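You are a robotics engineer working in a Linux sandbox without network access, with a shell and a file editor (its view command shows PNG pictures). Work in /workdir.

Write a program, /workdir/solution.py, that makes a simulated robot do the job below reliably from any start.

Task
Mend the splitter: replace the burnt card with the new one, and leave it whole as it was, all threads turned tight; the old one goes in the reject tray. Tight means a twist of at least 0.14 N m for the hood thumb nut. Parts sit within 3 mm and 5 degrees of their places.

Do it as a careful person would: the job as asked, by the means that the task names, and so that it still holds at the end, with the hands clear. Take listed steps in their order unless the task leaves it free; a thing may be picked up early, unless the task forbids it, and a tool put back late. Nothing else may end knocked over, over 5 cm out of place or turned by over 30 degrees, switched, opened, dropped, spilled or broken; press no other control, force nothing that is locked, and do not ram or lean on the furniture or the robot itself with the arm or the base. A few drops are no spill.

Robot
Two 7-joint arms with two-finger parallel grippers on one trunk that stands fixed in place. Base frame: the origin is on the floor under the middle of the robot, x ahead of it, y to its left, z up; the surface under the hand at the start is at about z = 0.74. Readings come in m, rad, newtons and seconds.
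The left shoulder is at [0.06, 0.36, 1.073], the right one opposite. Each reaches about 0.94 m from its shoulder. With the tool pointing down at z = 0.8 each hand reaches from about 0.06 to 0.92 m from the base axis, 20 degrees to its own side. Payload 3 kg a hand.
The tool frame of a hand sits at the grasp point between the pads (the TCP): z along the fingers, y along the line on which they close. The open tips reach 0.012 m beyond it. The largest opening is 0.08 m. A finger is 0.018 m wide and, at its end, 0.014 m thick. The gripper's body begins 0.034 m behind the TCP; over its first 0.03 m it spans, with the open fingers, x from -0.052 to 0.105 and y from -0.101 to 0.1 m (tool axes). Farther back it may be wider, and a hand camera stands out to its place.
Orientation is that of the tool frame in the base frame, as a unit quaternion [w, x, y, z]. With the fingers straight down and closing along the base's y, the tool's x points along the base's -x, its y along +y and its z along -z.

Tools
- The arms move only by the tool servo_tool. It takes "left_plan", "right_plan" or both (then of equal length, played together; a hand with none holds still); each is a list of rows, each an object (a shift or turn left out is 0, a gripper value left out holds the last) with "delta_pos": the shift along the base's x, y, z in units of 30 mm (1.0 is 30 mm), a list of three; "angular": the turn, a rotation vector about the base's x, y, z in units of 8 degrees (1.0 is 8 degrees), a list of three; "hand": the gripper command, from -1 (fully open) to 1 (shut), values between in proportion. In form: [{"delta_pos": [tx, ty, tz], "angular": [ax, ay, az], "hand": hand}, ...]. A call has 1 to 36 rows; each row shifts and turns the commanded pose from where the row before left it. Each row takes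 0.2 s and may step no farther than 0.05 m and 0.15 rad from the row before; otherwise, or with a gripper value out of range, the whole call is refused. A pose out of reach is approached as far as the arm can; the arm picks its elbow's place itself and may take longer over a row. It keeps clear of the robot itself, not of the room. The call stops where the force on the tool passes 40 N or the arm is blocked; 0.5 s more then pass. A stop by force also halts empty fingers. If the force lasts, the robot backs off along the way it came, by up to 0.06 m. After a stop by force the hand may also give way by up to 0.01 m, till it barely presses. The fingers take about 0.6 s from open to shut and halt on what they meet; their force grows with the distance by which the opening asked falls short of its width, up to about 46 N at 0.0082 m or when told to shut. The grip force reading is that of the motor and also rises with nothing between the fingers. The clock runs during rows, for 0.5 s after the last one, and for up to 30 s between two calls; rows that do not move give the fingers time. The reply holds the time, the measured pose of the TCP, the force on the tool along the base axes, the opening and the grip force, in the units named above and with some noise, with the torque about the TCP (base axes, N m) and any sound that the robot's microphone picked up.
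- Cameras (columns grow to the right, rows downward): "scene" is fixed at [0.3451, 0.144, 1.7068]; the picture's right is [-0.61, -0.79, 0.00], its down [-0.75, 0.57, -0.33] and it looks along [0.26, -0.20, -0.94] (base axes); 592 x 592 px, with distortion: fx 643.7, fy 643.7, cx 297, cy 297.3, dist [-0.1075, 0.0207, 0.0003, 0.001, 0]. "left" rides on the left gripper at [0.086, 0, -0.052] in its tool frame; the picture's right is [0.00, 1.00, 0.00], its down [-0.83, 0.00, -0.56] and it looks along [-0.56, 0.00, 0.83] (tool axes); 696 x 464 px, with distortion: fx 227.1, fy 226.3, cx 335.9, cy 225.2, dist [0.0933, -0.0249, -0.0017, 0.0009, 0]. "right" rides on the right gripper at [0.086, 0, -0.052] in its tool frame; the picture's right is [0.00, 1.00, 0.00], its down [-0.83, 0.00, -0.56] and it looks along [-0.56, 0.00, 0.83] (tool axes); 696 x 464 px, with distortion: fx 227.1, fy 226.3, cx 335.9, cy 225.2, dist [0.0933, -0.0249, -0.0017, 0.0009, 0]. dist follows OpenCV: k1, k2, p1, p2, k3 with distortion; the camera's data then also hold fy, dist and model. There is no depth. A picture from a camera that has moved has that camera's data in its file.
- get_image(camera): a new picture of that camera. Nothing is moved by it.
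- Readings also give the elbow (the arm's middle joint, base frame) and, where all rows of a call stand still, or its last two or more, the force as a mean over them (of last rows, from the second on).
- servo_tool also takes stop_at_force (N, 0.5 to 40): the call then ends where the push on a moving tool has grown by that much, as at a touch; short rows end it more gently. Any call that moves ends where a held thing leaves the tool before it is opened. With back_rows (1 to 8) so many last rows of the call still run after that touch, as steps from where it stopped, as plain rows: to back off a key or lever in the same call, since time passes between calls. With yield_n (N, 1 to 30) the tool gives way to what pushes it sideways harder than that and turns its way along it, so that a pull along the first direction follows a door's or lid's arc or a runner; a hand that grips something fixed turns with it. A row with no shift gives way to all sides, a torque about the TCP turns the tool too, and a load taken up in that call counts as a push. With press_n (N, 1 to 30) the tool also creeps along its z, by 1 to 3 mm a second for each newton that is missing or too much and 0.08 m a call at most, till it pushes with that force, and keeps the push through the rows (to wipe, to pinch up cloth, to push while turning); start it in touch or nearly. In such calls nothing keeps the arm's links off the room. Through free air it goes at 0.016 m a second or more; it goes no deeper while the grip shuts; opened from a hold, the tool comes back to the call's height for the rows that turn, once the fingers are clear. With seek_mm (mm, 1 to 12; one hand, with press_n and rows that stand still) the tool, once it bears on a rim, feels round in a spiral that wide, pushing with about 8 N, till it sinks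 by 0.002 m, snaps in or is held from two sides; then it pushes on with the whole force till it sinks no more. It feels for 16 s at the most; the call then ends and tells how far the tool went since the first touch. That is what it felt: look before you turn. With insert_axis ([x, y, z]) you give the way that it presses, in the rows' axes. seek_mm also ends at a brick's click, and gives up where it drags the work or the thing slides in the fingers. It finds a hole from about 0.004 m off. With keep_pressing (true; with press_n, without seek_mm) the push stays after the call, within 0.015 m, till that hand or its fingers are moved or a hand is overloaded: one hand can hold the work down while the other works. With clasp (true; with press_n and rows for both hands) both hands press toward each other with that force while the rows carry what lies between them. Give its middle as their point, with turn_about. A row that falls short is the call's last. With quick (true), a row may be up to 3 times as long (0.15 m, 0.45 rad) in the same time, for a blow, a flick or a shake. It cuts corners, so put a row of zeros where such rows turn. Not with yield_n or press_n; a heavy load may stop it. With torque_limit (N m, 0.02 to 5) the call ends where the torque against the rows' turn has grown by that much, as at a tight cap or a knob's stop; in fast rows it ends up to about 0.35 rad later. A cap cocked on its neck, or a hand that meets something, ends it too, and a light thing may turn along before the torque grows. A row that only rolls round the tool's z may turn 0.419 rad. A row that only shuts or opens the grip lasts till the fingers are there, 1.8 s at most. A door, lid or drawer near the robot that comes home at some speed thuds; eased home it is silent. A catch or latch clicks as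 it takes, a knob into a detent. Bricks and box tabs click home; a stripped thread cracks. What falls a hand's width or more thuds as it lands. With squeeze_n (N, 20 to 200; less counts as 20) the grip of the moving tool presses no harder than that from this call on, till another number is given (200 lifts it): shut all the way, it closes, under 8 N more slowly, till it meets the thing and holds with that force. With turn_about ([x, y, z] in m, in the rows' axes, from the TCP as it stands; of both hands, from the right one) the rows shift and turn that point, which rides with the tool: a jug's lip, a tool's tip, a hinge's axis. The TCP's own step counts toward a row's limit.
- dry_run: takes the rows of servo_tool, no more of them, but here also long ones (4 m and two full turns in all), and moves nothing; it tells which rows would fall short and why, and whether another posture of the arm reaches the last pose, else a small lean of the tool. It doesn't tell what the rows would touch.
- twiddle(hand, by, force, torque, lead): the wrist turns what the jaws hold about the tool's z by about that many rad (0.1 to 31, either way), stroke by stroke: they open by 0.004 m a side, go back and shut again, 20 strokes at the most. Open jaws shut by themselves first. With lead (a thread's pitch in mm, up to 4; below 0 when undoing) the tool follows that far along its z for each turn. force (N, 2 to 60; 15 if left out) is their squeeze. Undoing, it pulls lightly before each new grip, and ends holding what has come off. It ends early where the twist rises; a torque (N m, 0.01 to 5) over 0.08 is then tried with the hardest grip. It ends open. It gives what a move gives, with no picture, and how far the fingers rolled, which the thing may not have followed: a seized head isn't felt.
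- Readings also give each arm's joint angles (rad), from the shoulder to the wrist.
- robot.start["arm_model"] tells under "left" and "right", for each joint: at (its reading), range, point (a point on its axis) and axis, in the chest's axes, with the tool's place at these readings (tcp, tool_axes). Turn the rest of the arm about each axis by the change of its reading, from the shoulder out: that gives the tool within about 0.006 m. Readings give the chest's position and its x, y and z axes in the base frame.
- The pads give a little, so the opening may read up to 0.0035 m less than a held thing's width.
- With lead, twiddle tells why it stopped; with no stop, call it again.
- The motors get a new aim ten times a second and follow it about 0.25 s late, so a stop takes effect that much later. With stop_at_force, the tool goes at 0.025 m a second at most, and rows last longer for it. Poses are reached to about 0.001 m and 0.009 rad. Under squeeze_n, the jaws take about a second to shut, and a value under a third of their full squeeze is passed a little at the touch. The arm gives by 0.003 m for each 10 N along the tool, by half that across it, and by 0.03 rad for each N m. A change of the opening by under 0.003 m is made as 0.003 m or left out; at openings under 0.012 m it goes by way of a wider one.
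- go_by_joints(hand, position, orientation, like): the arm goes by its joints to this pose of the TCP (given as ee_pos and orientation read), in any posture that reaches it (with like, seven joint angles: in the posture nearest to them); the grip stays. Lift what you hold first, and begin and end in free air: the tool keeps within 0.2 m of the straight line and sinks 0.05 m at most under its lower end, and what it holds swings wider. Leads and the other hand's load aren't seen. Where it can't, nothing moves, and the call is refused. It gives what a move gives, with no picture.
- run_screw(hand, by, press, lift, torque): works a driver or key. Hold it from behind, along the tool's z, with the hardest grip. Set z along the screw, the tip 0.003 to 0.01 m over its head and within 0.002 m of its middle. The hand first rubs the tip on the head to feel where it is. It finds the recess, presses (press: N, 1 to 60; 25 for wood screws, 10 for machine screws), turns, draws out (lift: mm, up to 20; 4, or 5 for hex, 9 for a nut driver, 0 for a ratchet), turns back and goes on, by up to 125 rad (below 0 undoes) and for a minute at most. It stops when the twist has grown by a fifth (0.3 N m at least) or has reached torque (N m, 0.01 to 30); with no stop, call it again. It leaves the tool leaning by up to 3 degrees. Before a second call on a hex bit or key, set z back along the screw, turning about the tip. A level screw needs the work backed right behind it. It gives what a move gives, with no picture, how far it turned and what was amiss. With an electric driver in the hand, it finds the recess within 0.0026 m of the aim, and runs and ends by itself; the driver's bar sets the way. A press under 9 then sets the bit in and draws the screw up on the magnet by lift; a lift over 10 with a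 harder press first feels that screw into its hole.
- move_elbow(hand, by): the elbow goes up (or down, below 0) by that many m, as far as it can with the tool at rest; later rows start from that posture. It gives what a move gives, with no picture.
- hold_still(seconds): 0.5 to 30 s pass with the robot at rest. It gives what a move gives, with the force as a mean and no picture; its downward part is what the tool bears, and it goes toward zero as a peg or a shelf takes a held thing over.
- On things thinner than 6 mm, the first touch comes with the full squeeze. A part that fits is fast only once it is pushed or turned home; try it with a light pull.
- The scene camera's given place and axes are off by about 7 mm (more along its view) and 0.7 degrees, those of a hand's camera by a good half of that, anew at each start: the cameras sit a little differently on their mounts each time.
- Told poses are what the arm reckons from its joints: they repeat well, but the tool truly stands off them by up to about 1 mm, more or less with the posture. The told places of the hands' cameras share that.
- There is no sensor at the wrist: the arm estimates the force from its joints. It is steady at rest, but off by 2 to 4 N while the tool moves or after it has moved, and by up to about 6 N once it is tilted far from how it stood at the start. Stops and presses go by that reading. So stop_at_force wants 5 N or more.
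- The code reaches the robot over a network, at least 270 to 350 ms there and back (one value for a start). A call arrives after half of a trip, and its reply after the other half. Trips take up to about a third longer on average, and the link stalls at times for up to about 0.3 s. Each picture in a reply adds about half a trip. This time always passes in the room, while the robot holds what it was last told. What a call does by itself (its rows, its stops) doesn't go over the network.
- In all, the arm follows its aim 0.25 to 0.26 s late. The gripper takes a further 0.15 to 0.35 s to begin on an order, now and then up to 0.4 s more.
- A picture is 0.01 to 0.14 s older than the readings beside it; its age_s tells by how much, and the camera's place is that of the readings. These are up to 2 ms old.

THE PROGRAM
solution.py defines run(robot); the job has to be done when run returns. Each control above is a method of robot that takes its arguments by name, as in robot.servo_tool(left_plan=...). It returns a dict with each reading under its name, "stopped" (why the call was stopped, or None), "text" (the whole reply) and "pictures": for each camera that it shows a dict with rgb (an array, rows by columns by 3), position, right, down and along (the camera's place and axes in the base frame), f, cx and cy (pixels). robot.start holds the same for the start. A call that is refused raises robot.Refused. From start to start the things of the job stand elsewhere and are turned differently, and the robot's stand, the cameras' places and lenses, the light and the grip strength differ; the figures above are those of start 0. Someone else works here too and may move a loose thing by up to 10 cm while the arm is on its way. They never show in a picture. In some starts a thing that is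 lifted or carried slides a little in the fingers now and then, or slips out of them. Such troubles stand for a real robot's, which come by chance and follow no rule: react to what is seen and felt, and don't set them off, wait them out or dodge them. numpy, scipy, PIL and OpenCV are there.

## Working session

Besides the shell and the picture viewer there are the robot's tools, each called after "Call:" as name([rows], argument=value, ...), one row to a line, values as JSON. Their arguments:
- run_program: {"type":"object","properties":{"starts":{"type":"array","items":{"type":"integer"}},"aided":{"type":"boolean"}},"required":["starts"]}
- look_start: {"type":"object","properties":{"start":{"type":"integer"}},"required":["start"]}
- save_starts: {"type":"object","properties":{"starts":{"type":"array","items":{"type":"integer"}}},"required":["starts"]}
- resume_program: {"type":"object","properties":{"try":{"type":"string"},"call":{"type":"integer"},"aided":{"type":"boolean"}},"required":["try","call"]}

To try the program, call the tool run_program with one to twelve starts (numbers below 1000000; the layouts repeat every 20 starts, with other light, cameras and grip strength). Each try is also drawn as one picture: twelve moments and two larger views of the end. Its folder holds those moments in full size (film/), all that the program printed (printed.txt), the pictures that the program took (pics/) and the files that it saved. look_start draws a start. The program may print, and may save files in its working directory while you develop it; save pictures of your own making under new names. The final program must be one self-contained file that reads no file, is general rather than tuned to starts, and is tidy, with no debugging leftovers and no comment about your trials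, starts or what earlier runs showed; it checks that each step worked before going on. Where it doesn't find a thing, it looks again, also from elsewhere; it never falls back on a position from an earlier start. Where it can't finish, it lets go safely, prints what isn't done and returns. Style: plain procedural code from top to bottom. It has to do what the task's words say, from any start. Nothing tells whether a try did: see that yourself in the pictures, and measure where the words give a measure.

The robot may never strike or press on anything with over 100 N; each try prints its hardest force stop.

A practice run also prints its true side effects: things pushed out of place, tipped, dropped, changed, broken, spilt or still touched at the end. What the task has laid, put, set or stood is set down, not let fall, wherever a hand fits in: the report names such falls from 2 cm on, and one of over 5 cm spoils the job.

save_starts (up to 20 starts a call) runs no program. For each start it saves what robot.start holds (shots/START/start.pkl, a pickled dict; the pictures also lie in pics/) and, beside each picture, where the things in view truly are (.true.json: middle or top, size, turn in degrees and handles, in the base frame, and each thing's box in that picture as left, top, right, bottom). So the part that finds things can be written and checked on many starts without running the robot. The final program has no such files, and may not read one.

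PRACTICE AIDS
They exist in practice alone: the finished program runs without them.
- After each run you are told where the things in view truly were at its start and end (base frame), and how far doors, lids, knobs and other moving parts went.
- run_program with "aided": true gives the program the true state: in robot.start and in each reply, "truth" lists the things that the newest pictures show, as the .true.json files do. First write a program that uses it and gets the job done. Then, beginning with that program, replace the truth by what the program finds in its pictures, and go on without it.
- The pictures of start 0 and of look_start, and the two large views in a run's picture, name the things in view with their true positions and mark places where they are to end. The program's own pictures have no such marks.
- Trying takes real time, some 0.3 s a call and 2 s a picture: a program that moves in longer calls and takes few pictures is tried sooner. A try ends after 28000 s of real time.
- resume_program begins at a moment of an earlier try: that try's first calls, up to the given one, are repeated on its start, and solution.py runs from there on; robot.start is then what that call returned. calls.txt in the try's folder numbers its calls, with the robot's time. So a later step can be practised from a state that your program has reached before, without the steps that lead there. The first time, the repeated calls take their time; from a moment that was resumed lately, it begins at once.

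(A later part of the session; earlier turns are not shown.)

```bash
cd /workdir && mkdir -p tmp/src_wip && cp src/*.py tmp/src_wip/ && cp tmp/final_v3.py solution.py && md5sum solution.py && sed -n 1,420p solution.py
```

```text
0bac27e69baa5c983a14a8c36bed45c7  solution.py
"""Mend the splitter: open it, swap the burnt card for the new one, close it and tighten the nuts.

The left hand works the nuts and the hood, the right hand the cards. A pose is a pair (position, axes) in the
base frame. The chassis frame has its origin in the middle of the chassis top, y along the row of studs and
the colour marks on its -x side.
"""
from contextlib import suppress
from functools import partial

import cv2
import numpy as np
from scipy.ndimage import gaussian_filter1d
from scipy.optimize import least_squares
from scipy.spatial.transform import Rotation

REST = {"left": np.array([0.42, 0.34, 1.07]), "right": np.array([0.52, -0.29, 1.07])}
TABLE_Z = 0.74

# Sizes of the parts in m; heights count from the chassis top.
TABLE, BOARD, SOCKET_TOP, CARD_TOP, HOOD_TOP, STUD_TOP = -0.055, -0.044, 0.008, 0.045, 0.052, 0.058
STUD_Y, MARK_X = 0.056, -0.038
NUT_RADIUS, NUT_HEIGHT = 0.0093, 0.0105
SPARE_TOP = BOARD + 0.048
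SLOTS = {"red": 0.03, "green": 0.0, "blue": -0.03}

# Blocks that the hand keeps out of, as spans in the chassis frame: the table, the board, the chassis, what
# stands on it, and the leaning leaflet behind the board.
KEEP_OUT = [((-1, 1), (-1, 1), (-1, TABLE)), ((-0.095, 0.115), (-0.33, 0.33), (-1, BOARD)),
            ((-0.06, 0.057), (-0.092, 0.092), (-1, 0)), ((-0.031, 0.031), (-0.071, 0.071), (-1, 0.065)),
            ((0.13, 1), (-1, 1), (-1, 0)), ((0.16, 1), (-1, 1), (-1, 0.05)), ((0.19, 1), (-1, 1), (-1, 0.21))]
ELBOW_ROOM = -0.2, -0.03, TABLE     # a place in front of the board where a hand can turn and lean freely

# How things are gripped and carried.
TIPS = 0.012                # the fingertips beyond the TCP
NUT_GRIP = 0.0135           # the TCP over the foot of a nut
HOOD_GRIP = 0.016           # the TCP under the top of the hood
CARD_GRIP = 0.002           # the TCP under the top edge of a card
CARD_PINCH = 0.027          # the same where a fallen card is taken by its side edges
CARRY = 0.112               # the TCP over the chassis top at which any held part clears the studs
STROKE = 4.1                # the roll of one stroke on a nut, in rad
LIGHT_SQUEEZE = 20          # a grip, in N, that slips on a seated nut without dragging the chassis round
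NUT_TORQUE = 0.25           # the 0.14 N m that count as tight, plus the error of the reading
THINNEST = {"nut": 0.008, "hood": 0.05, "card": 0.0001, "fallen card": 0.035}   # the least opening on a held part
NEAR = 0.02                 # a thing within this of where it is expected is taken to be there

# Weights on red, green and blue that bring out a kind of surface.
DARK = (-1 / 3, -1 / 3, -1 / 3)
GOLD = (0.5, 0.5, -1)
TINTS = {"red": (1, -0.5, -0.5), "green": (-0.5, 1, -0.5), "blue": (-0.5, -0.5, 1)}

# How often a step is attempted, and how the aim is shifted from one attempt at fitting a part to the next.
ATTEMPTS = 8
NUDGES = np.array([(0, 0, 0), (0, 0, 0), (0, -1, 0), (0, 1, 0), (0, 0, 0), (1, 0, 0), (-1, 0, 0)] * 2)

QUARTER = np.pi / 2
NIL = np.zeros(3)
UP = np.array([0.0, 0.0, 1.0])
STATE = {}


class Stuck(Exception):
    """A step cannot be finished."""


class Slipped(Exception):
    """The fingers have lost the part that they held."""


# ---------------------------------------------------------------- poses and readings

def turn(x=0.0, y=0.0, z=0.0):
    return Rotation.from_rotvec([x, y, z]).as_matrix()


def down(yaw, pitch=0.0, tilt=0.0):
    """Tool axes with the fingers down, turned by yaw, pitched about the closing line and tilted across it."""
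    return turn(z=yaw) @ turn(tilt, pitch) @ np.diag([-1.0, 1.0, -1.0])


def wrap(angle, period=2 * np.pi):
    return (angle + period / 2) % period - period / 2


def yaw_of(axes):
    return np.arctan2(-axes[0, 1], axes[1, 1])


def at(pose, x=0.0, y=0.0, z=0.0):
    return pose[0] + pose[1] @ [x, y, z]


def within(pose, point):
    return pose[1].T @ (point - pose[0])


def tcp(hand):
    w, x, y, z = STATE["reading"][hand + "_orientation"]
    return np.array(STATE["reading"][hand + "_ee_pos"]), Rotation.from_quat([x, y, z, w]).as_matrix()


def width(hand):
    return STATE["reading"][hand + "_grip_width"]


def load(hand):
    """The upward force on the tool."""
    return STATE["reading"][hand + "_force"][2]


def holds(hand):
    return STATE["held"][hand]


def wrist(hand):
    """How far the wrist is turned from the middle of its range, anticlockwise from above."""
    angle = STATE["reading"][hand + "_joint angles"][6] - np.mean(STATE["model"][hand]["range"][6])
    return angle if hand == "left" else -angle


# ---------------------------------------------------------------- moving

def play(hand, steps, opening=None, **options):
    """Run (shift, turn) steps and keep track of the commanded pose. True if all of them were made."""
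    rows = [{"delta_pos": (way / 0.03).tolist(), "angular": (swing / np.radians(8)).tolist()} for way, swing in steps]
    if opening is not None:
        rows[0]["hand"] = float(np.clip(1 - opening / 0.04, -1, 1))
        STATE["held"][hand] = None
    reading = STATE["reading"] = STATE["robot"].servo_tool(**{hand + "_plan": rows}, **options)
    STATE["sounds"] += "".join(line for line in reading["text"].splitlines() if line.startswith("heard"))
    if holds(hand) and ("left the tool" in reading["text"] or width(hand) < THINNEST[holds(hand)]):
        STATE["held"][hand], STATE["aim"][hand], STATE["lost at"] = None, tcp(hand), tcp(hand)[0]
        raise Slipped(f"the {hand} hand has lost what it held")
    position, axes = STATE["aim"][hand]
    way = np.sum([way for way, _ in steps], axis=0)
    if reading["stopped"] and "stop_at_force" in options and "row's line" in reading["stopped"] and way.any():
        STATE["aim"][hand] = position + way * (way @ (tcp(hand)[0] - position)) / (way @ way), axes
        return False
    if reading["stopped"] or "out of reach" in reading["text"] or "press_n" in options:
        STATE["aim"][hand] = tcp(hand)
        return False
    for _, swing in steps:
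        axes = turn(*swing) @ axes
    STATE["aim"][hand] = position + way, axes
    return True


def grip(hand, opening, squeeze=200):
    play(hand, [(NIL, NIL)], opening, squeeze_n=squeeze)


def take(hand, part, squeeze=200):
    """Shut the fingers on a part; from now on every move checks that it is still there."""
    grip(hand, 0, squeeze)
    STATE["held"][hand] = part


def roll(hand, angle, opening=None, step=0.41, **options):
    """Set the grip, then roll the hand about its own axis, anticlockwise from above."""
    count = int(abs(angle) / step) + 1
    steps = [(NIL, -STATE["aim"][hand][1][:, 2] * angle / count)] * count
    return play(hand, [(NIL, NIL)] + steps, opening, **options)


def move(hand, position, axes=None, opening=None, step=0.04, **options):
    """Go in a straight line, turning the way round that the wrist allows. True if the hand got there."""
    start, start_axes = STATE["aim"][hand]
    way, change = position - start, np.eye(3) if axes is None else axes @ start_axes.T
    quaternion = Rotation.from_matrix(change).as_quat()
    twist = wrap(2 * np.arctan2(quaternion[2], quaternion[3]))
    if abs(twist) > 0.2:
        twist = wrap(twist + wrist(hand)) - wrist(hand)
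    swing = Rotation.from_matrix(change @ turn(z=-twist)).as_rotvec()
    step = min(step, 0.012) if holds(hand) == "fallen card" else step
    count = int(max(1, np.ceil(np.linalg.norm(way) / step), np.ceil((abs(twist) + np.linalg.norm(swing)) / 0.14)))
    turns = [turn(*swing * i / count) @ turn(z=twist * i / count) for i in range(count + 1)]
    steps = [(way / count, Rotation.from_matrix(b @ a.T).as_rotvec()) for a, b in zip(turns, turns[1:])]
    # On a long way the right elbow swings out toward the wall; raised before every short leg, it stays in.
    tuck = hand == "right" and (np.linalg.norm(way[:2]) > 0.05 or abs(twist) > 0.5)
    rows = min(36, int(np.ceil(count * 0.12 / max(np.linalg.norm(way), 0.12)))) if tuck else 36
    for first in range(0, count, rows):
        if tuck:
            STATE["reading"] = STATE["robot"].move_elbow(hand=hand, by=0.1)
        if not play(hand, steps[first:first + rows], opening, **options):
            return False
    return True


def rise(hand, height, **options):
    return move(hand, STATE["aim"][hand][0] + UP * height, **options)


def lift_clear(hand, height):
    """Rise off a contact; hanging free, the hand stands where it is commanded to."""
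    rise(hand, height, step=0.005)
    STATE["aim"][hand] = tcp(hand)


def trim(hand):
    """While the hand hangs free, draw the record of its commanded pose toward where it is measured."""
    (position, axes), (now, now_axes) = STATE["aim"][hand], tcp(hand)
    swing = Rotation.from_matrix(now_axes @ axes.T).as_rotvec()
    STATE["aim"][hand] = position + 0.6 * (now - position) * [1, 1, 0.5], turn(*0.6 * swing) @ axes


def travel(hand, position, axes, opening=None, height=CARRY):
    """Go up, across and down to a pose, at least at that height over the chassis top. True if the hand got there."""
    level = STATE["level"] + height
    if STATE["aim"][hand][0][2] < level - 0.003:
        rise(hand, level - STATE["aim"][hand][0][2], step=0.025)
    across = move(hand, np.append(position[:2], max(position[2], level)), axes, opening)
    return across and (position[2] > level - 0.001 or move(hand, position, axes, step=0.025))


def lower(hand, position, axes, stages=(0.016, 0.008)):
    """Come down on a pose in stages that take out the aiming error. False if something is in the way."""
    for height in stages:
        if STATE["aim"][hand][0][2] > position[2] + height + 0.002:
            if not move(hand, position + UP * height, axes, step=0.005, stop_at_force=12):
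                return False
            trim(hand)
    return move(hand, position, axes, step=0.004, stop_at_force=12)


def touch(hand, depth, newtons=6):
    """Go down by at most the depth until a second push confirms a touch. True if it did."""
    floor, last = tcp(hand)[0][2] - depth, np.inf
    while tcp(hand)[0][2] > floor + 0.001:
        if rise(hand, min(floor - STATE["aim"][hand][0][2], -0.003), step=0.002, stop_at_force=newtons):
            return False
        if last - tcp(hand)[0][2] < 0.001:
            return True
        last = tcp(hand)[0][2]
    return False


def held_fast(hand):
    """Pull lightly: True if what the hand holds does not come along."""
    start = tcp(hand)[0][2]
    for _ in range(3):
        before = tcp(hand)[0][2]
        rise(hand, 0.005, step=0.0025, stop_at_force=6)
        if tcp(hand)[0][2] - start > 0.003:
            return False
        if tcp(hand)[0][2] - before < 0.001:
            break
    return True


def withdraw(hand):
    """Go back to where the hand is out of the other one's way."""
    if np.linalg.norm(tcp(hand)[0] - REST[hand]) < 0.01 or (hand == "left" and travel(hand, REST[hand], down(0), 0.08)):
        return
    # Going by its joints unwinds the arm; on a straight way the right elbow can end up against the wall.
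    robot = STATE["robot"]
    rise(hand, max(STATE["level"] + CARRY + 0.04 - tcp(hand)[0][2], 0), step=0.025)
    try:
        STATE["reading"] = robot.go_by_joints(hand=hand, position=REST[hand].tolist(), orientation=[0, 0, 1, 0],
                                              like=STATE["posture"][hand])
        STATE["aim"][hand] = tcp(hand)
    except robot.Refused:
        travel(hand, REST[hand], down(0))


# ---------------------------------------------------------------- pictures

def mounted(picture, error):
    """The picture with its camera moved by the error of the mount (shift and turn, in camera axes)."""
    axes = np.array([picture["right"], picture["down"], picture["along"]], float).T
    return dict(picture, eye=picture["position"] + axes @ error[:3], axes=axes @ turn(*error[3:6]))


def balanced(picture):
    """The picture without its colour cast, judged by the grey gripper along its lower edge."""
    grey = np.median(picture["rgb"][-40:].reshape(-1, 3), axis=0) + 1
    return dict(picture, rgb=(picture["rgb"] * grey.mean() / grey).astype(np.float32))


def look(hand):
    play(hand, [(NIL, NIL)] * 2)
    trim(hand)
    return balanced(mounted(STATE["robot"].get_image(camera=hand)["pictures"][hand], STATE["mount"][hand]))


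def project(picture, points):
    local = (points - picture["eye"]) @ picture["axes"]
    depth = np.maximum(local[..., 2], 1e-4)
    x, y = local[..., 0] / depth, local[..., 1] / depth
    k1, k2, p1, p2, k3 = picture["dist"]
    r2 = np.minimum(x * x + y * y, 3.5)
    gain = 1 + r2 * (k1 + r2 * (k2 + r2 * k3))
    return np.stack([picture["f"] * (x * gain + 2 * p1 * x * y + p2 * (r2 + 2 * x * x)) + picture["cx"],
                     picture["fy"] * (y * gain + p1 * (r2 + 2 * y * y) + 2 * p2 * x * y) + picture["cy"]], -1)


def sample(picture, pixels):
    pixels = np.clip(pixels, -10, 2000).astype(np.float32)
    return cv2.remap(picture["rgb"], pixels[..., 0], pixels[..., 1], cv2.INTER_CUBIC, borderValue=(128, 128, 128))


def grid(size, grain):
    """The x of the rows and the y of the columns of a plane view."""
    x, y = [(np.arange(n) - (n - 1) / 2) * grain for n in np.round(np.asarray(size) / grain).astype(int)]
    return x[:, None], y[None, :]


def plane_view(picture, pose, size, grain):
    """What the picture shows on the x-y plane of a frame."""
    x, y = grid(size, grain)
    return sample(picture, project(picture, pose[0] + x[..., None] * pose[1][:, 0] + y[..., None] * pose[1][:, 1]))


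def purity(colours, colour):
    return colours @ TINTS[colour] / (colours.sum(-1) + 20)


def search(picture, pattern, pose, radius, yaws=(0.0,), count=1, grain=0.001):
    """The best matches of a flat pattern in the plane of a pose, as (score, pose).

    A pattern is its size, the tints to compare and its patches (x, y, size x, size y, colour) on a grey
    ground; a patch without size y is a disc.
    """
    size, tints, patches = pattern
    x, y = grid(size, grain)
    template = np.full((x.size, y.size, 3), 128.0)
    for at_x, at_y, size_x, size_y, colour in patches:
        dx, dy = np.abs(x - at_x), np.abs(y - at_y)
        depth = np.minimum(size_x / 2 - dx, size_y / 2 - dy) if size_y else size_x / 2 - np.hypot(dx, dy)
        template += np.clip(depth / grain + 0.5, 0, 1)[..., None] * (np.array(colour) - template)
    template = (template @ np.transpose(tints)).astype(np.float32)
    matches = []
    for yaw in yaws:
        axes = pose[1] @ turn(z=yaw)
        view = plane_view(picture, (pose[0], axes), np.array(size) + 2 * radius, grain) @ np.transpose(tints)
        # Added grain keeps faint shading from scoring like a real contrast.
        view += np.random.default_rng(0).normal(0, 6, view.shape)
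        scores = cv2.matchTemplate(view.astype(np.float32), template, cv2.TM_CCOEFF_NORMED)
        for _ in range(count):
            row, column = np.unravel_index(scores.argmax(), scores.shape)
            offset = (np.array([row, column]) - (np.array(scores.shape) - 1) / 2) * grain
            matches.append((float(scores[row, column]), (at((pose[0], axes), *offset), axes)))
            cv2.circle(scores, (int(column), int(row)), int(0.012 / grain), -1, -1)
    best = []
    for score, match in sorted(matches, key=lambda match: -match[0]):
        if len(best) < count and all(np.linalg.norm(match[0] - other[0]) > 0.01 for _, other in best):
            best.append((score, match))
    return best


def box_outline(x, y, size_x, size_y, tint, pitch=0.002):
    """Rows of (point, tangent, tint) anticlockwise round a rectangle inside which the tint is stronger."""
    corners = np.array([[1, 1, 0], [-1, 1, 0], [-1, -1, 0], [1, -1, 0]]) * [size_x / 2, size_y / 2, 0] + [x, y, 0]
    rows = []
    for a, b in zip(corners, np.roll(corners, -1, 0)):
        length = np.linalg.norm(b - a)
        count = int(np.clip(length / pitch, 2, 16))
        rows += [[*(a + (b - a) * (i + 1) / (count + 1)), *((b - a) / length), *tint] for i in range(count)]
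    return np.array(rows)


def find_edges(picture, outline, pose, reach):
    """Look across an outline for its edges: the model points, pixels and normals of those that show."""
    points = pose[0] + outline[:, :3] @ pose[1].T
    pixels = project(picture, points)
    tangent = project(picture, points + 1e-4 * outline[:, 3:6] @ pose[1].T) - pixels
    normal = np.stack([tangent[:, 1], -tangent[:, 0]], 1) / (np.linalg.norm(tangent, axis=1)[:, None] + 1e-12)
    offsets = np.arange(-reach - 1, reach + 1.01, 0.25)
    colours = sample(picture, pixels[:, None] + normal[:, None] * offsets[:, None])
    slope = 4 * gaussian_filter1d(np.einsum("ijk,ik->ij", colours, outline[:, 6:]), 2, order=1, mode="nearest")
    near = (slope * (1 - 0.3 * (offsets / reach) ** 2))[:, 4:-4].argmax(1)[:, None] + np.arange(9)
    crest = np.take_along_axis(slope, near, 1)
    weight = np.maximum(crest - 0.5 * crest[:, 4:5], 1e-9)
    found = (weight * offsets[near]).sum(1) / weight.sum(1)
    shows = (crest[:, 4] > 5) & np.all((pixels > 4) & (pixels < np.array(picture["rgb"].shape[1::-1]) - 5), 1)
    return outline[shows, :3], (pixels + normal * found[:, None])[shows], normal[shows]


def misfit(picture, edges, pose):
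    points, pixels, normal = edges
    return np.sum((project(picture, pose[0] + points @ pose[1].T) - pixels) * normal, 1)


def fit_outline(picture, outline, guess, slack, reaches=(3, 2, 1.5)):
    """Fit a pose to the edges of an outline; it may leave the guess by about the slack (shift and turn).

    Gives the share of the outline that was found, the pose and the edges. A seventh unknown takes up how
    blur makes all edges look wider or narrower.
    """
    slack = np.append(np.maximum(slack, 1e-7), 0.25)
    scaled = np.zeros(7)

    def pose_at(scaled):
        return at(guess, *scaled[:3] * slack[:3]), guess[1] @ turn(*scaled[3:6] * slack[3:6])

    def offsets(scaled):
        return misfit(picture, edges, pose_at(scaled)) + scaled[6] * slack[6]

    def errors(scaled):
        return np.append(np.arcsinh(2 * np.tanh(offsets(scaled) / (0.8 * reach)) * 1.5), scaled)

    for reach in reaches:
        rows = outline(within(pose_at(scaled), picture["eye"])) if callable(outline) else outline
        edges = find_edges(picture, rows, pose_at(scaled), reach)
        scaled = least_squares(errors, scaled, max_nfev=20).x
    close = np.abs(offsets(scaled)) < 0.7
    return close.sum() / len(rows), pose_at(scaled), tuple(part[close] for part in edges)


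def best_fit(fits, least):
    """The (share, pose, edges) that explains the most of its outline, or None if that is too little."""
    best = max(fits, key=lambda fit: fit[0], default=None)
    return best if best is not None and best[0] >= least else None


# ---------------------------------------------------------------- recognising the parts

PAINT = {"red": (170, 45, 35), "green": (25, 115, 50), "blue": (20, 70, 150)}
ANY_YAW = np.radians(np.arange(-180, 180, 4))
HALF_TURN = np.radians(np.arange(-88, 90, 4))
MARK_PATTERN = (0.016, 0.09), list(TINTS.values()), [(0, y, 0.007, 0.014, PAINT[c]) for c, y in SLOTS.items()]
MARKS = np.vstack([box_outline(MARK_X, y, 0.007, 0.014, TINTS[c]) for c, y in SLOTS.items()])
```

```bash
cd /workdir && sed -n 420,820p solution.py
```

```text
MARKS = np.vstack([box_outline(MARK_X, y, 0.007, 0.014, TINTS[c]) for c, y in SLOTS.items()])
VENT_PATTERN = (0.05, 0.088), [DARK], [(0, 0.008 * i, 0.034, 0.0024, NIL) for i in range(-4, 5)]
VENTS = np.vstack([box_outline(0, 0.008 * i, 0.034, 0.0024, DARK, 0.004) for i in range(-4, 5)])
NUT_PATTERN = (0.034, 0.034), [DARK], [(0, 0, 0.022, None, NIL)]
# A card's frame: the origin in the middle of its top edge, z toward that edge, y out of its bare face.
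FACE = np.array([[-1.0, 0, 0], [0, 0, 1], [0, 1, 0]])


def yaws_for(radius, wide):
    """Close to where a thing is expected, only its expected turn is tried."""
    return np.radians([-6, -3, 0, 3, 6]) if radius <= NEAR else wide


def nut_outline(eye):
    """The silhouette of a nut as seen from the eye, in the frame of its middle."""
    angles = np.linspace(0, 2 * np.pi, 48, endpoint=False)
    out = np.stack([np.cos(angles), np.sin(angles), 0 * angles], 1)
    points = out * NUT_RADIUS + np.where(out @ eye > NUT_RADIUS, -0.5, 0.5)[:, None] * NUT_HEIGHT * UP
    return np.hstack([points, np.cross(UP, out), np.tile(DARK, (len(out), 1))])


def card_outline(colour):
    """The body of a card, seen from above and from the side of its bare face."""
    rows = box_outline(0, -0.018, 0.044, 0.036, TINTS[colour])
    rows[:, 2] = np.where(rows[:, 1] > -1e-4, -0.0008, 0.0008)
    return np.hstack([rows[:, :3] @ FACE, rows[:, 3:6] @ FACE, rows[:, 6:]])


def find_chassis(picture, pose, radius):
    matches = search(picture, MARK_PATTERN, (at(pose, MARK_X), pose[1]), radius, yaws_for(radius, ANY_YAW), 2)
    fit = best_fit([fit_outline(picture, MARKS, (at(match, -MARK_X), match[1]), [0.002, 0.002, 0, 0, 0, 0.04])
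                    for score, match in matches if score > 0.5], 0.6)
    return fit and fit[1]


def fit_hood(picture, pose, radius, heights=(-0.006, 0, 0.006), tilt=0.03):
    """The hood's top by its vents; each match is also tried one vent further, as they look alike."""
    score, match = max((search(picture, VENT_PATTERN, (at(pose, z=height), pose[1]), radius,
                               yaws_for(radius, HALF_TURN))[0] for height in heights), key=lambda found: found[0])
    return best_fit([fit_outline(picture, VENTS, (at(match, y=0.008 * i), match[1]), [0.004] * 3 + [tilt, tilt, 0.04])
                     for i in (0, -1, 1) if score > 0.4], 0.75)


def find_hood(picture, pose, radius):
    """A hood that is not level at the expected height may have fallen onto the studs or lean on the chassis."""
    fits = [fit_hood(picture, pose, radius)]
    if radius > NEAR and not (fits[0] and fits[0][0] > 0.9):
        top, heights = np.append(pose[0][:2], STATE["level"] + HOOD_TOP), np.arange(TABLE, 0.014, 0.007)
        fits += [fit_hood(picture, (top, STATE["chassis"][1] @ turn(lean)), radius, heights, 0.12)
                 for lean in (0, -0.35)]
    fit = best_fit(filter(None, fits), 0.85)
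    return fit and fit[1]


def find_splitter(picture, pose, radius):
    """The chassis under its hood; it takes both vents and marks, as a drawing can show either."""
    fit = fit_hood(picture, (at(pose, z=HOOD_TOP), pose[1]), radius)
    return fit and find_chassis(picture, (at(fit[1], z=-HOOD_TOP), turn(z=yaw_of(fit[1][1]))), 0.015)


def apart(point, others, distance):
    return all(np.linalg.norm((point - other)[:2]) > distance for other in others)


def nearest(poses, pose):
    return min(poses, key=lambda found: np.linalg.norm(found[0] - pose[0]), default=None)


def find_nut(picture, pose, radius, others):
    """Farther from where it is expected, a nut may lie on the board, the chassis or the hood."""
    levels = [pose[0][2]] if radius <= NEAR else STATE["level"] + NUT_HEIGHT / 2 + np.array([BOARD, 0, HOOD_TOP])
    fits = [fit_outline(picture, nut_outline, match, [0.004, 0.004, 0.004, 0, 0, 0]) for level in levels
            for score, match in search(picture, NUT_PATTERN, (np.append(pose[0][:2], level), pose[1]), radius, count=4)
            if score > 0.6]
    return nearest([found for share, found, _ in fits if share > 0.7 and apart(found[0], others, 0.014)], pose)


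def patches(picture, pose, radius, colour, least, grain):
    """The patches of a colour in the plane of a pose, as rectangles: (pose, length along x, width, share filled)."""
    view = plane_view(picture, pose, (2 * radius, 2 * radius), grain)
    shows = (purity(view, colour) > least) & (view.argmax(-1) == np.argmax(TINTS[colour]))
    shows = cv2.medianBlur(shows.astype(np.uint8), 3)
    found = []
    for contour in cv2.findContours(shows, cv2.RETR_EXTERNAL, cv2.CHAIN_APPROX_SIMPLE)[0]:
        middle, sides, angle = cv2.minAreaRect(contour[..., ::-1].copy())
        axes = pose[1] @ turn(z=np.radians(angle + 90 * (sides[1] > sides[0])))
        found.append(((at(pose, *(np.array(middle) - (len(shows) - 1) / 2) * grain), axes), max(sides) * grain,
                      min(sides) * grain, cv2.contourArea(contour) / max(np.prod(sides), 1)))
    return found


def find_tray(picture, pose, radius):
    """The middle of a red rectangle of the tray's size, whatever lies in it."""
    red = patches(picture, pose, radius + 0.08, "red", 0.3, 0.002)
    return nearest([(found[0], pose[1]) for found, long, short, share in red
                    if 0.075 < short < 0.115 and 0.1 < long < 0.14 and share > 0.6], pose)


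def is_tray_floor(picture, tray):
    return np.mean(purity(plane_view(picture, tray, (0.06, 0.06), 0.002), "red") > 0.2) > 0.4


def tray_has_card(picture, tray):
    return np.mean(purity(plane_view(picture, tray, (0.07, 0.07), 0.002), "red") < 0.1) > 0.08


def is_bare(picture, pose, size, blue):
    """Whether the area is all blue board, or all table, with nothing dark on it."""
    view = cv2.blur(plane_view(picture, pose, size, 0.002), (3, 3))
    return np.all((purity(view, "blue") > 0.06) == blue) and np.all(view.sum(-1) > 0.4 * np.median(view.sum(-1)))


def find_spare(picture, pose, radius, colour, others):
    """The card that stands in its holder, from the side of its bare face."""
    pattern = (0.06, 0.05), [TINTS[colour]], [(0, 0, 0.044, 0.014, PAINT[colour])]
    matches = search(picture, pattern, (at(pose, z=-0.018), pose[1]), radius, count=3)
    fit = best_fit([fit_outline(picture, card_outline(colour), (at(match, dx, dy, 0.018), match[1]),
                                [0.004, 0.004, 0.0003, 0, 0, 0.03], (4, 2, 1.5))
                    for score, match in matches
                    if score > 0.35 and apart(match[0], others, 0.04) and apart(match[0], STATE["chassis"][:1], 0.1)
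                    for dx in (-0.004, 0, 0.004) for dy in (-0.003, 0.003)], 0.65)
    return fit and fit[1]


def gold(picture, card, y):
    """How golden a strip across a flat card shows."""
    return np.mean(plane_view(picture, (at(card, y=y), card[1]), (0.03, 0.004), 0.001) @ GOLD)


def find_fallen_card(picture, pose, radius, colour, others):
    """Where to pinch a loose card, with x across it; if it lies flat, y points away from its gold contacts."""
    cards, board = [], (np.append(pose[0][:2], STATE["level"] + BOARD), np.eye(3))
    for patch, long, short, _ in patches(picture, board, radius + 0.06, colour, 0.025, 0.001):
        # The larger it shows on the plane of the board, the higher it lies.
        card = picture["eye"] + (patch[0] - picture["eye"]) * 0.044 / max(long, 0.001), patch[1]
        x, _, height = within(STATE["chassis"], card[0])
        if long > 0.038 and x < 0.13 and height < 0.06 and apart(patch[0], others, 0.035):
            if short > 0.75 * long:
                card = max(((card[0], card[1] @ turn(z=i * QUARTER)) for i in range(4)),
                           key=lambda turned: gold(picture, turned, -0.019))
                card = at(card, y=0.022 * short / long - CARD_PINCH), card[1]
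            cards.append(card)
    return nearest(cards, pose)


def shows_contacts(picture, card):
    """Whether the contacts of a card that lies flat stand out; glare turns them white."""
    return gold(picture, card, CARD_PINCH - 0.041) > gold(picture, card, CARD_PINCH - 0.005) + 22


def shows_chip(picture, card):
    """Whether a card that lies flat has its components up."""
    light = cv2.blur(plane_view(picture, (at(card, y=0.007), card[1]), (0.034, 0.028), 0.001).max(-1), (3, 3))
    return light.min() < 0.55 * np.median(light)


def fit_card(picture, colour, pose, radius):
    """A card that is free to shift and turn in its own plane."""
    pattern = (0.06, 0.05), [TINTS[colour]], [(0, 0, 0.044, 0.036, PAINT[colour])]
    face = at(pose, z=-0.018), pose[1] @ FACE
    _, match = search(picture, pattern, face, radius, np.radians([-16, -8, 0, 8, 16]))[0]
    return best_fit([fit_outline(picture, card_outline(colour), (at(match, y=0.018 + dz), match[1] @ FACE),
                                 [0.003, 0, 0.003, 0, 0.1, 0]) for dz in (0, 0.003, 0.006)], 0.65)


def dark_share(picture, colour, card):
    """How much of a card's face lacks the card's colour, under a burn."""
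    strength = plane_view(picture, (at(card, z=-0.012), card[1] @ FACE), (0.038, 0.018), 0.001) @ TINTS[colour]
    return float(np.mean(strength < 0.4 * np.percentile(strength, 85))) if np.percentile(strength, 85) > 20 else 0.0


# ---------------------------------------------------------------- finding things

# A view is the TCP's x and y from a thing, its height over the chassis top and the hand's yaw. Edges measure
# best where they cross the pixel rows on a slant, hence the odd yaws.
SURVEY_VIEWS = [(-0.04, 0, 0.21, 0), (-0.04, 0.12, 0.21, 0), (-0.04, -0.12, 0.21, 0), (-0.15, 0, 0.21, 0),
                (-0.02, 0, 0.21, -QUARTER), (-0.02, 0, 0.21, QUARTER)]
CALIBRATION_VIEWS = [(0.01, 0.03, 0.135, 0.15), (-0.02, 0.08, 0.11, -0.15), (-0.02, -0.04, 0.11, 0.2),
                     (0, 0, 0.11, 0.95), (0, 0, 0.11, -1.35), (-0.01, 0, 0.12, -2.85)]


def facing(yaw=0.0, pitch=0.0, tilt=0.0):
    """Tool axes turned by yaw from square to the chassis."""
    return down(yaw_of(STATE["chassis"][1]) + yaw, pitch, tilt)


def on_chassis(x=0.0, y=0.0, z=0.0):
    return at(STATE["chassis"], x, y, z), STATE["chassis"][1]


def look_at(hand, point, view, opening=None):
    x, y, height, yaw = view
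    position = np.append(point[:2], STATE["level"] + height) + STATE["chassis"][1] @ [x, y, 0]
    travel(hand, position, facing(yaw), opening)
    return look(hand)


def survey(hand, find, pose, radius=0.16):
    """Look for a thing from high up, from one place after another."""
    for view in SURVEY_VIEWS:
        found = find(look_at(hand, pose[0], view), pose, radius)
        if found:
            return found
    return None


def seek(hand, find, pose, view, opening=None):
    """Find a thing from close by; if it is not at the pose, search for it and go there."""
    for _ in range(5):
        picture = look_at(hand, pose[0], view, opening)
        found = find(picture, pose, NEAR)
        if found and np.linalg.norm((found[0] - pose[0])[:2]) < NEAR:
            return found
        pose = found or find(picture, pose, 0.13) or survey(hand, find, pose)
        if pose is None:
            break
    return None


def locate(hand, name, find, pose, view, opening=None):
    found = seek(hand, find, pose, view, opening)
    if found is None:
        raise Stuck(f"{name} is not to be found")
    return found


def sight_chassis(hand, view=(0, 0, CARRY, 0.35)):
    STATE["chassis"] = locate(hand, "the chassis", find_chassis, STATE["chassis"], view)


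def feel_level():
    """Touch the hood, so that heights are known the way the arm tells them."""
    for _ in range(3):
        STATE["chassis"] = locate("left", "the splitter", find_splitter, STATE["chassis"], (0, 0, 0.14, 0), 0.02)
        travel("left", *[on_chassis(z=HOOD_TOP + TIPS + 0.018)[0], facing()])
        touched = touch("left", 0.035)
        level = tcp("left")[0][2] - TIPS - HOOD_TOP
        lift_clear("left", 0.015)
        if touched:
            STATE["level"] = STATE["chassis"][0][2] = level
            return
    raise Stuck("the hood's top is not where it shows")


def calibrate(hand):
    """Find how the hand's camera sits on its mount, from the hood's vents seen from all round."""
    side = 1 if hand == "left" else -1

    def hood_at(unknowns):
        return at(hood, *unknowns[6:8]), hood[1] @ turn(z=unknowns[8])

    def errors(unknowns):
        return unknowns[9] + np.concatenate([misfit(mounted(picture, unknowns), fit[2], hood_at(unknowns))
                                             for picture, fit in fits])

    for _ in range(3):
        hood = on_chassis(z=HOOD_TOP)
        pictures = [look_at(hand, hood[0], (x, side * y, height, side * yaw), 0.08)
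                    for x, y, height, yaw in CALIBRATION_VIEWS]
        fits = [(picture, fit_hood(picture, hood, NEAR)) for picture in pictures]
        fits = [(picture, fit) for picture, fit in fits if fit]
        if len(fits) >= 5:
            result = least_squares(errors, np.zeros(10), x_scale="jac", loss="soft_l1", f_scale=0.3)
            if np.percentile(np.abs(result.fun), 90) < 0.6:
                STATE["mount"][hand] = result.x[:6]
                STATE["chassis"] = at(hood_at(result.x), z=-HOOD_TOP), hood_at(result.x)[1]
                return
        found = locate(hand, "the splitter", find_splitter, STATE["chassis"], (0, 0, 0.14, 0))
        STATE["chassis"] = np.append(found[0][:2], STATE["level"]), found[1]
    raise Stuck(f"the {hand} camera's views of the hood do not agree")


# ---------------------------------------------------------------- loose parts

def free_spot(x, y, size):
    """A bare place of this size, near (x, y) in the chassis frame: on the board, or else on the table before it."""
    rows = np.arange(0.13 + size[1] / 2, 0.32, 0.01)
    board = [(a, b, BOARD) for a in np.arange(-0.07, 0.051, 0.01) for b in rows]
    table = [(-0.16, b, TABLE) for b in rows]
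    for spots, view in ((board, (0.02, 0.23, 0.17, 0)), (board, (-0.04, 0.26, 0.21, 0)),
                        (board, (0, 0.14, 0.17, -QUARTER)), (table, (-0.14, 0.23, 0.17, 0))):
        picture = look_at("left", STATE["chassis"][0], view)
        for spot in sorted(spots, key=lambda spot: np.hypot(3 * (spot[0] - x), spot[1] - y)):
            if is_bare(picture, on_chassis(*spot), size, spots is board):
                return on_chassis(*spot)[0]
    raise Stuck("there is no room to put a part aside")


def set_down(hand, position, axes, opening):
    """Carry the held part till the TCP is about at the position, feel for the ground and let go."""
    travel(hand, position + UP * 0.02, axes)
    if not touch(hand, 0.05):
        raise Stuck(f"there is no ground under the {holds(hand)}")
    grip(hand, opening)
    lift_clear(hand, 0.02)


def fallen(height):
    """The point at this height over the board under where a part was last lost."""
    return np.append(STATE["lost at"][:2], STATE["level"] + BOARD + height)


def overlap(position, axes, opening):
    """How much of the fingers, the gripper's body and the wrist would be inside of what stands about."""
    finger = np.array([opening / 2, opening / 2 + 0.016])
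    blocks = [((-0.009, 0.009), side * finger, (-0.03, -0.004)) for side in (1, -1)]
    blocks += [((-0.052, 0.105), (-0.1, 0.1), (-0.064, -0.034)), ((-0.06, 0.06), (-0.06, 0.06), (-0.3, -0.064))]
    points = np.vstack([np.reshape(np.meshgrid(*[np.linspace(*span, 15) for span in block]), (3, -1)).T
                        for block in blocks])
    points = (position + points @ axes.T - STATE["chassis"][0]) @ STATE["chassis"][1]
    return sum(np.all((low < points) & (points < high), 1).sum() for low, high in np.transpose(KEEP_OUT, (0, 2, 1)))


def grasps(point, opening, yaws):
    """The tool axes for taking a low part, those with the most room first."""
    return sorted((facing(yaw, pitch) for pitch in (0, 0.3, -0.3, -0.45, 0.55) for yaw in yaws),
                  key=lambda axes: overlap(point - 0.01 * axes[:, 2], axes, opening))


def pick_up(hand, part, point, axes, opening, gap):
    """Feel for the ground beside a low part and take it, with that gap under the fingertips. True if it came along."""
    position = point - 0.008 * axes[:, 2]
    if travel(hand, position + UP * 0.08, axes, opening):
        lower(hand, position + UP * 0.012, axes, (0.03, 0.01))
        if touch(hand, 0.035):
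            rise(hand, gap, step=0.004)
            take(hand, part, 200 if part == "nut" else LIGHT_SQUEEZE)
            with suppress(Slipped):
                if not held_fast(hand):
                    rise(hand, 0.02, step=0.01)
                    return True
            grip(hand, opening)
    return False


# ---------------------------------------------------------------- the nuts

def stud(y, height):
    """The point on a stud's axis at this height over the hood."""
    return on_chassis(0, y, HOOD_TOP + height)[0]


def rewind(y, end):
    """Let go of a nut, roll back to one end of the stroke and centre on the stud."""
    roll("left", end * STROKE / 2 - wrist("left"), 0.03)
    trim("left")
    move("left", stud(y, NUT_GRIP + 0.001), down(yaw_of(STATE["aim"]["left"][1])))


def undo_nut(y):
    """Unscrew a nut and tell how many strokes that took; the hand ends up holding it."""
    for _ in range(ATTEMPTS):
        sight_chassis("left")
        travel("left", stud(y, NUT_GRIP + 0.025), facing(-QUARTER), 0.034)
        if lower("left", stud(y, NUT_GRIP + 0.001), facing(-QUARTER), (0.014,)):
            grip("left", 0, LIGHT_SQUEEZE)
            if abs(width("left") - 2 * NUT_RADIUS) < 0.002:
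                break
            grip("left", 0.034)
    else:
        raise Stuck("the fingers do not get hold of a nut")
    for stroke in range(20):
        rewind(y, -1)
        roll("left", STROKE, 0, squeeze_n=200)
        if not held_fast("left"):
            STATE["held"]["left"] = "nut"
            return stroke + 1
    raise Stuck("a nut does not come off")


def locate_nut(point, others):
    """Where the loose nut lies that is at the point or nearest to it."""
    find = partial(find_nut, others=others)
    return locate("left", "a nut", find, (point, np.eye(3)), (0, -0.08, CARRY, -QUARTER), 0.036)[0]


def pick_nut(nut, others):
    """Pick up a loose nut, with another grasp each time that it stays put. True if it sits square in the fingers."""
    tried = []
    for _ in range(ATTEMPTS):
        nut = locate_nut(nut, others)
        attempt = sum(not apart(nut, [place], 0.01) for place in tried)
        tried.append(nut)
        axes = grasps(nut, 0.036, np.radians([-90, -45, -135, 0, -180, 45, 90, 135]))[attempt]
        if pick_up("left", "nut", nut, axes, 0.036, NUT_GRIP - TIPS):
            return axes[2, 2] < -0.99
    raise Stuck("a nut cannot be picked up")


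def park_nut(others):
    """Put the held nut aside and tell where. If it slips and lands clear of the chassis, it can wait there."""
    for _ in range(ATTEMPTS):
        with suppress(Slipped):
            lift_clear("left", 0.012)
            spot = free_spot(-0.05, 0.264, (0.085, 0.07))
            set_down("left", spot + UP * NUT_GRIP, facing(-QUARTER), 0.034)
            return spot + UP * NUT_HEIGHT / 2
        nut = locate_nut(fallen(NUT_HEIGHT / 2), others)
        if within(STATE["chassis"], nut)[1] > 0.14:
            return nut
        pick_nut(nut, others)
```

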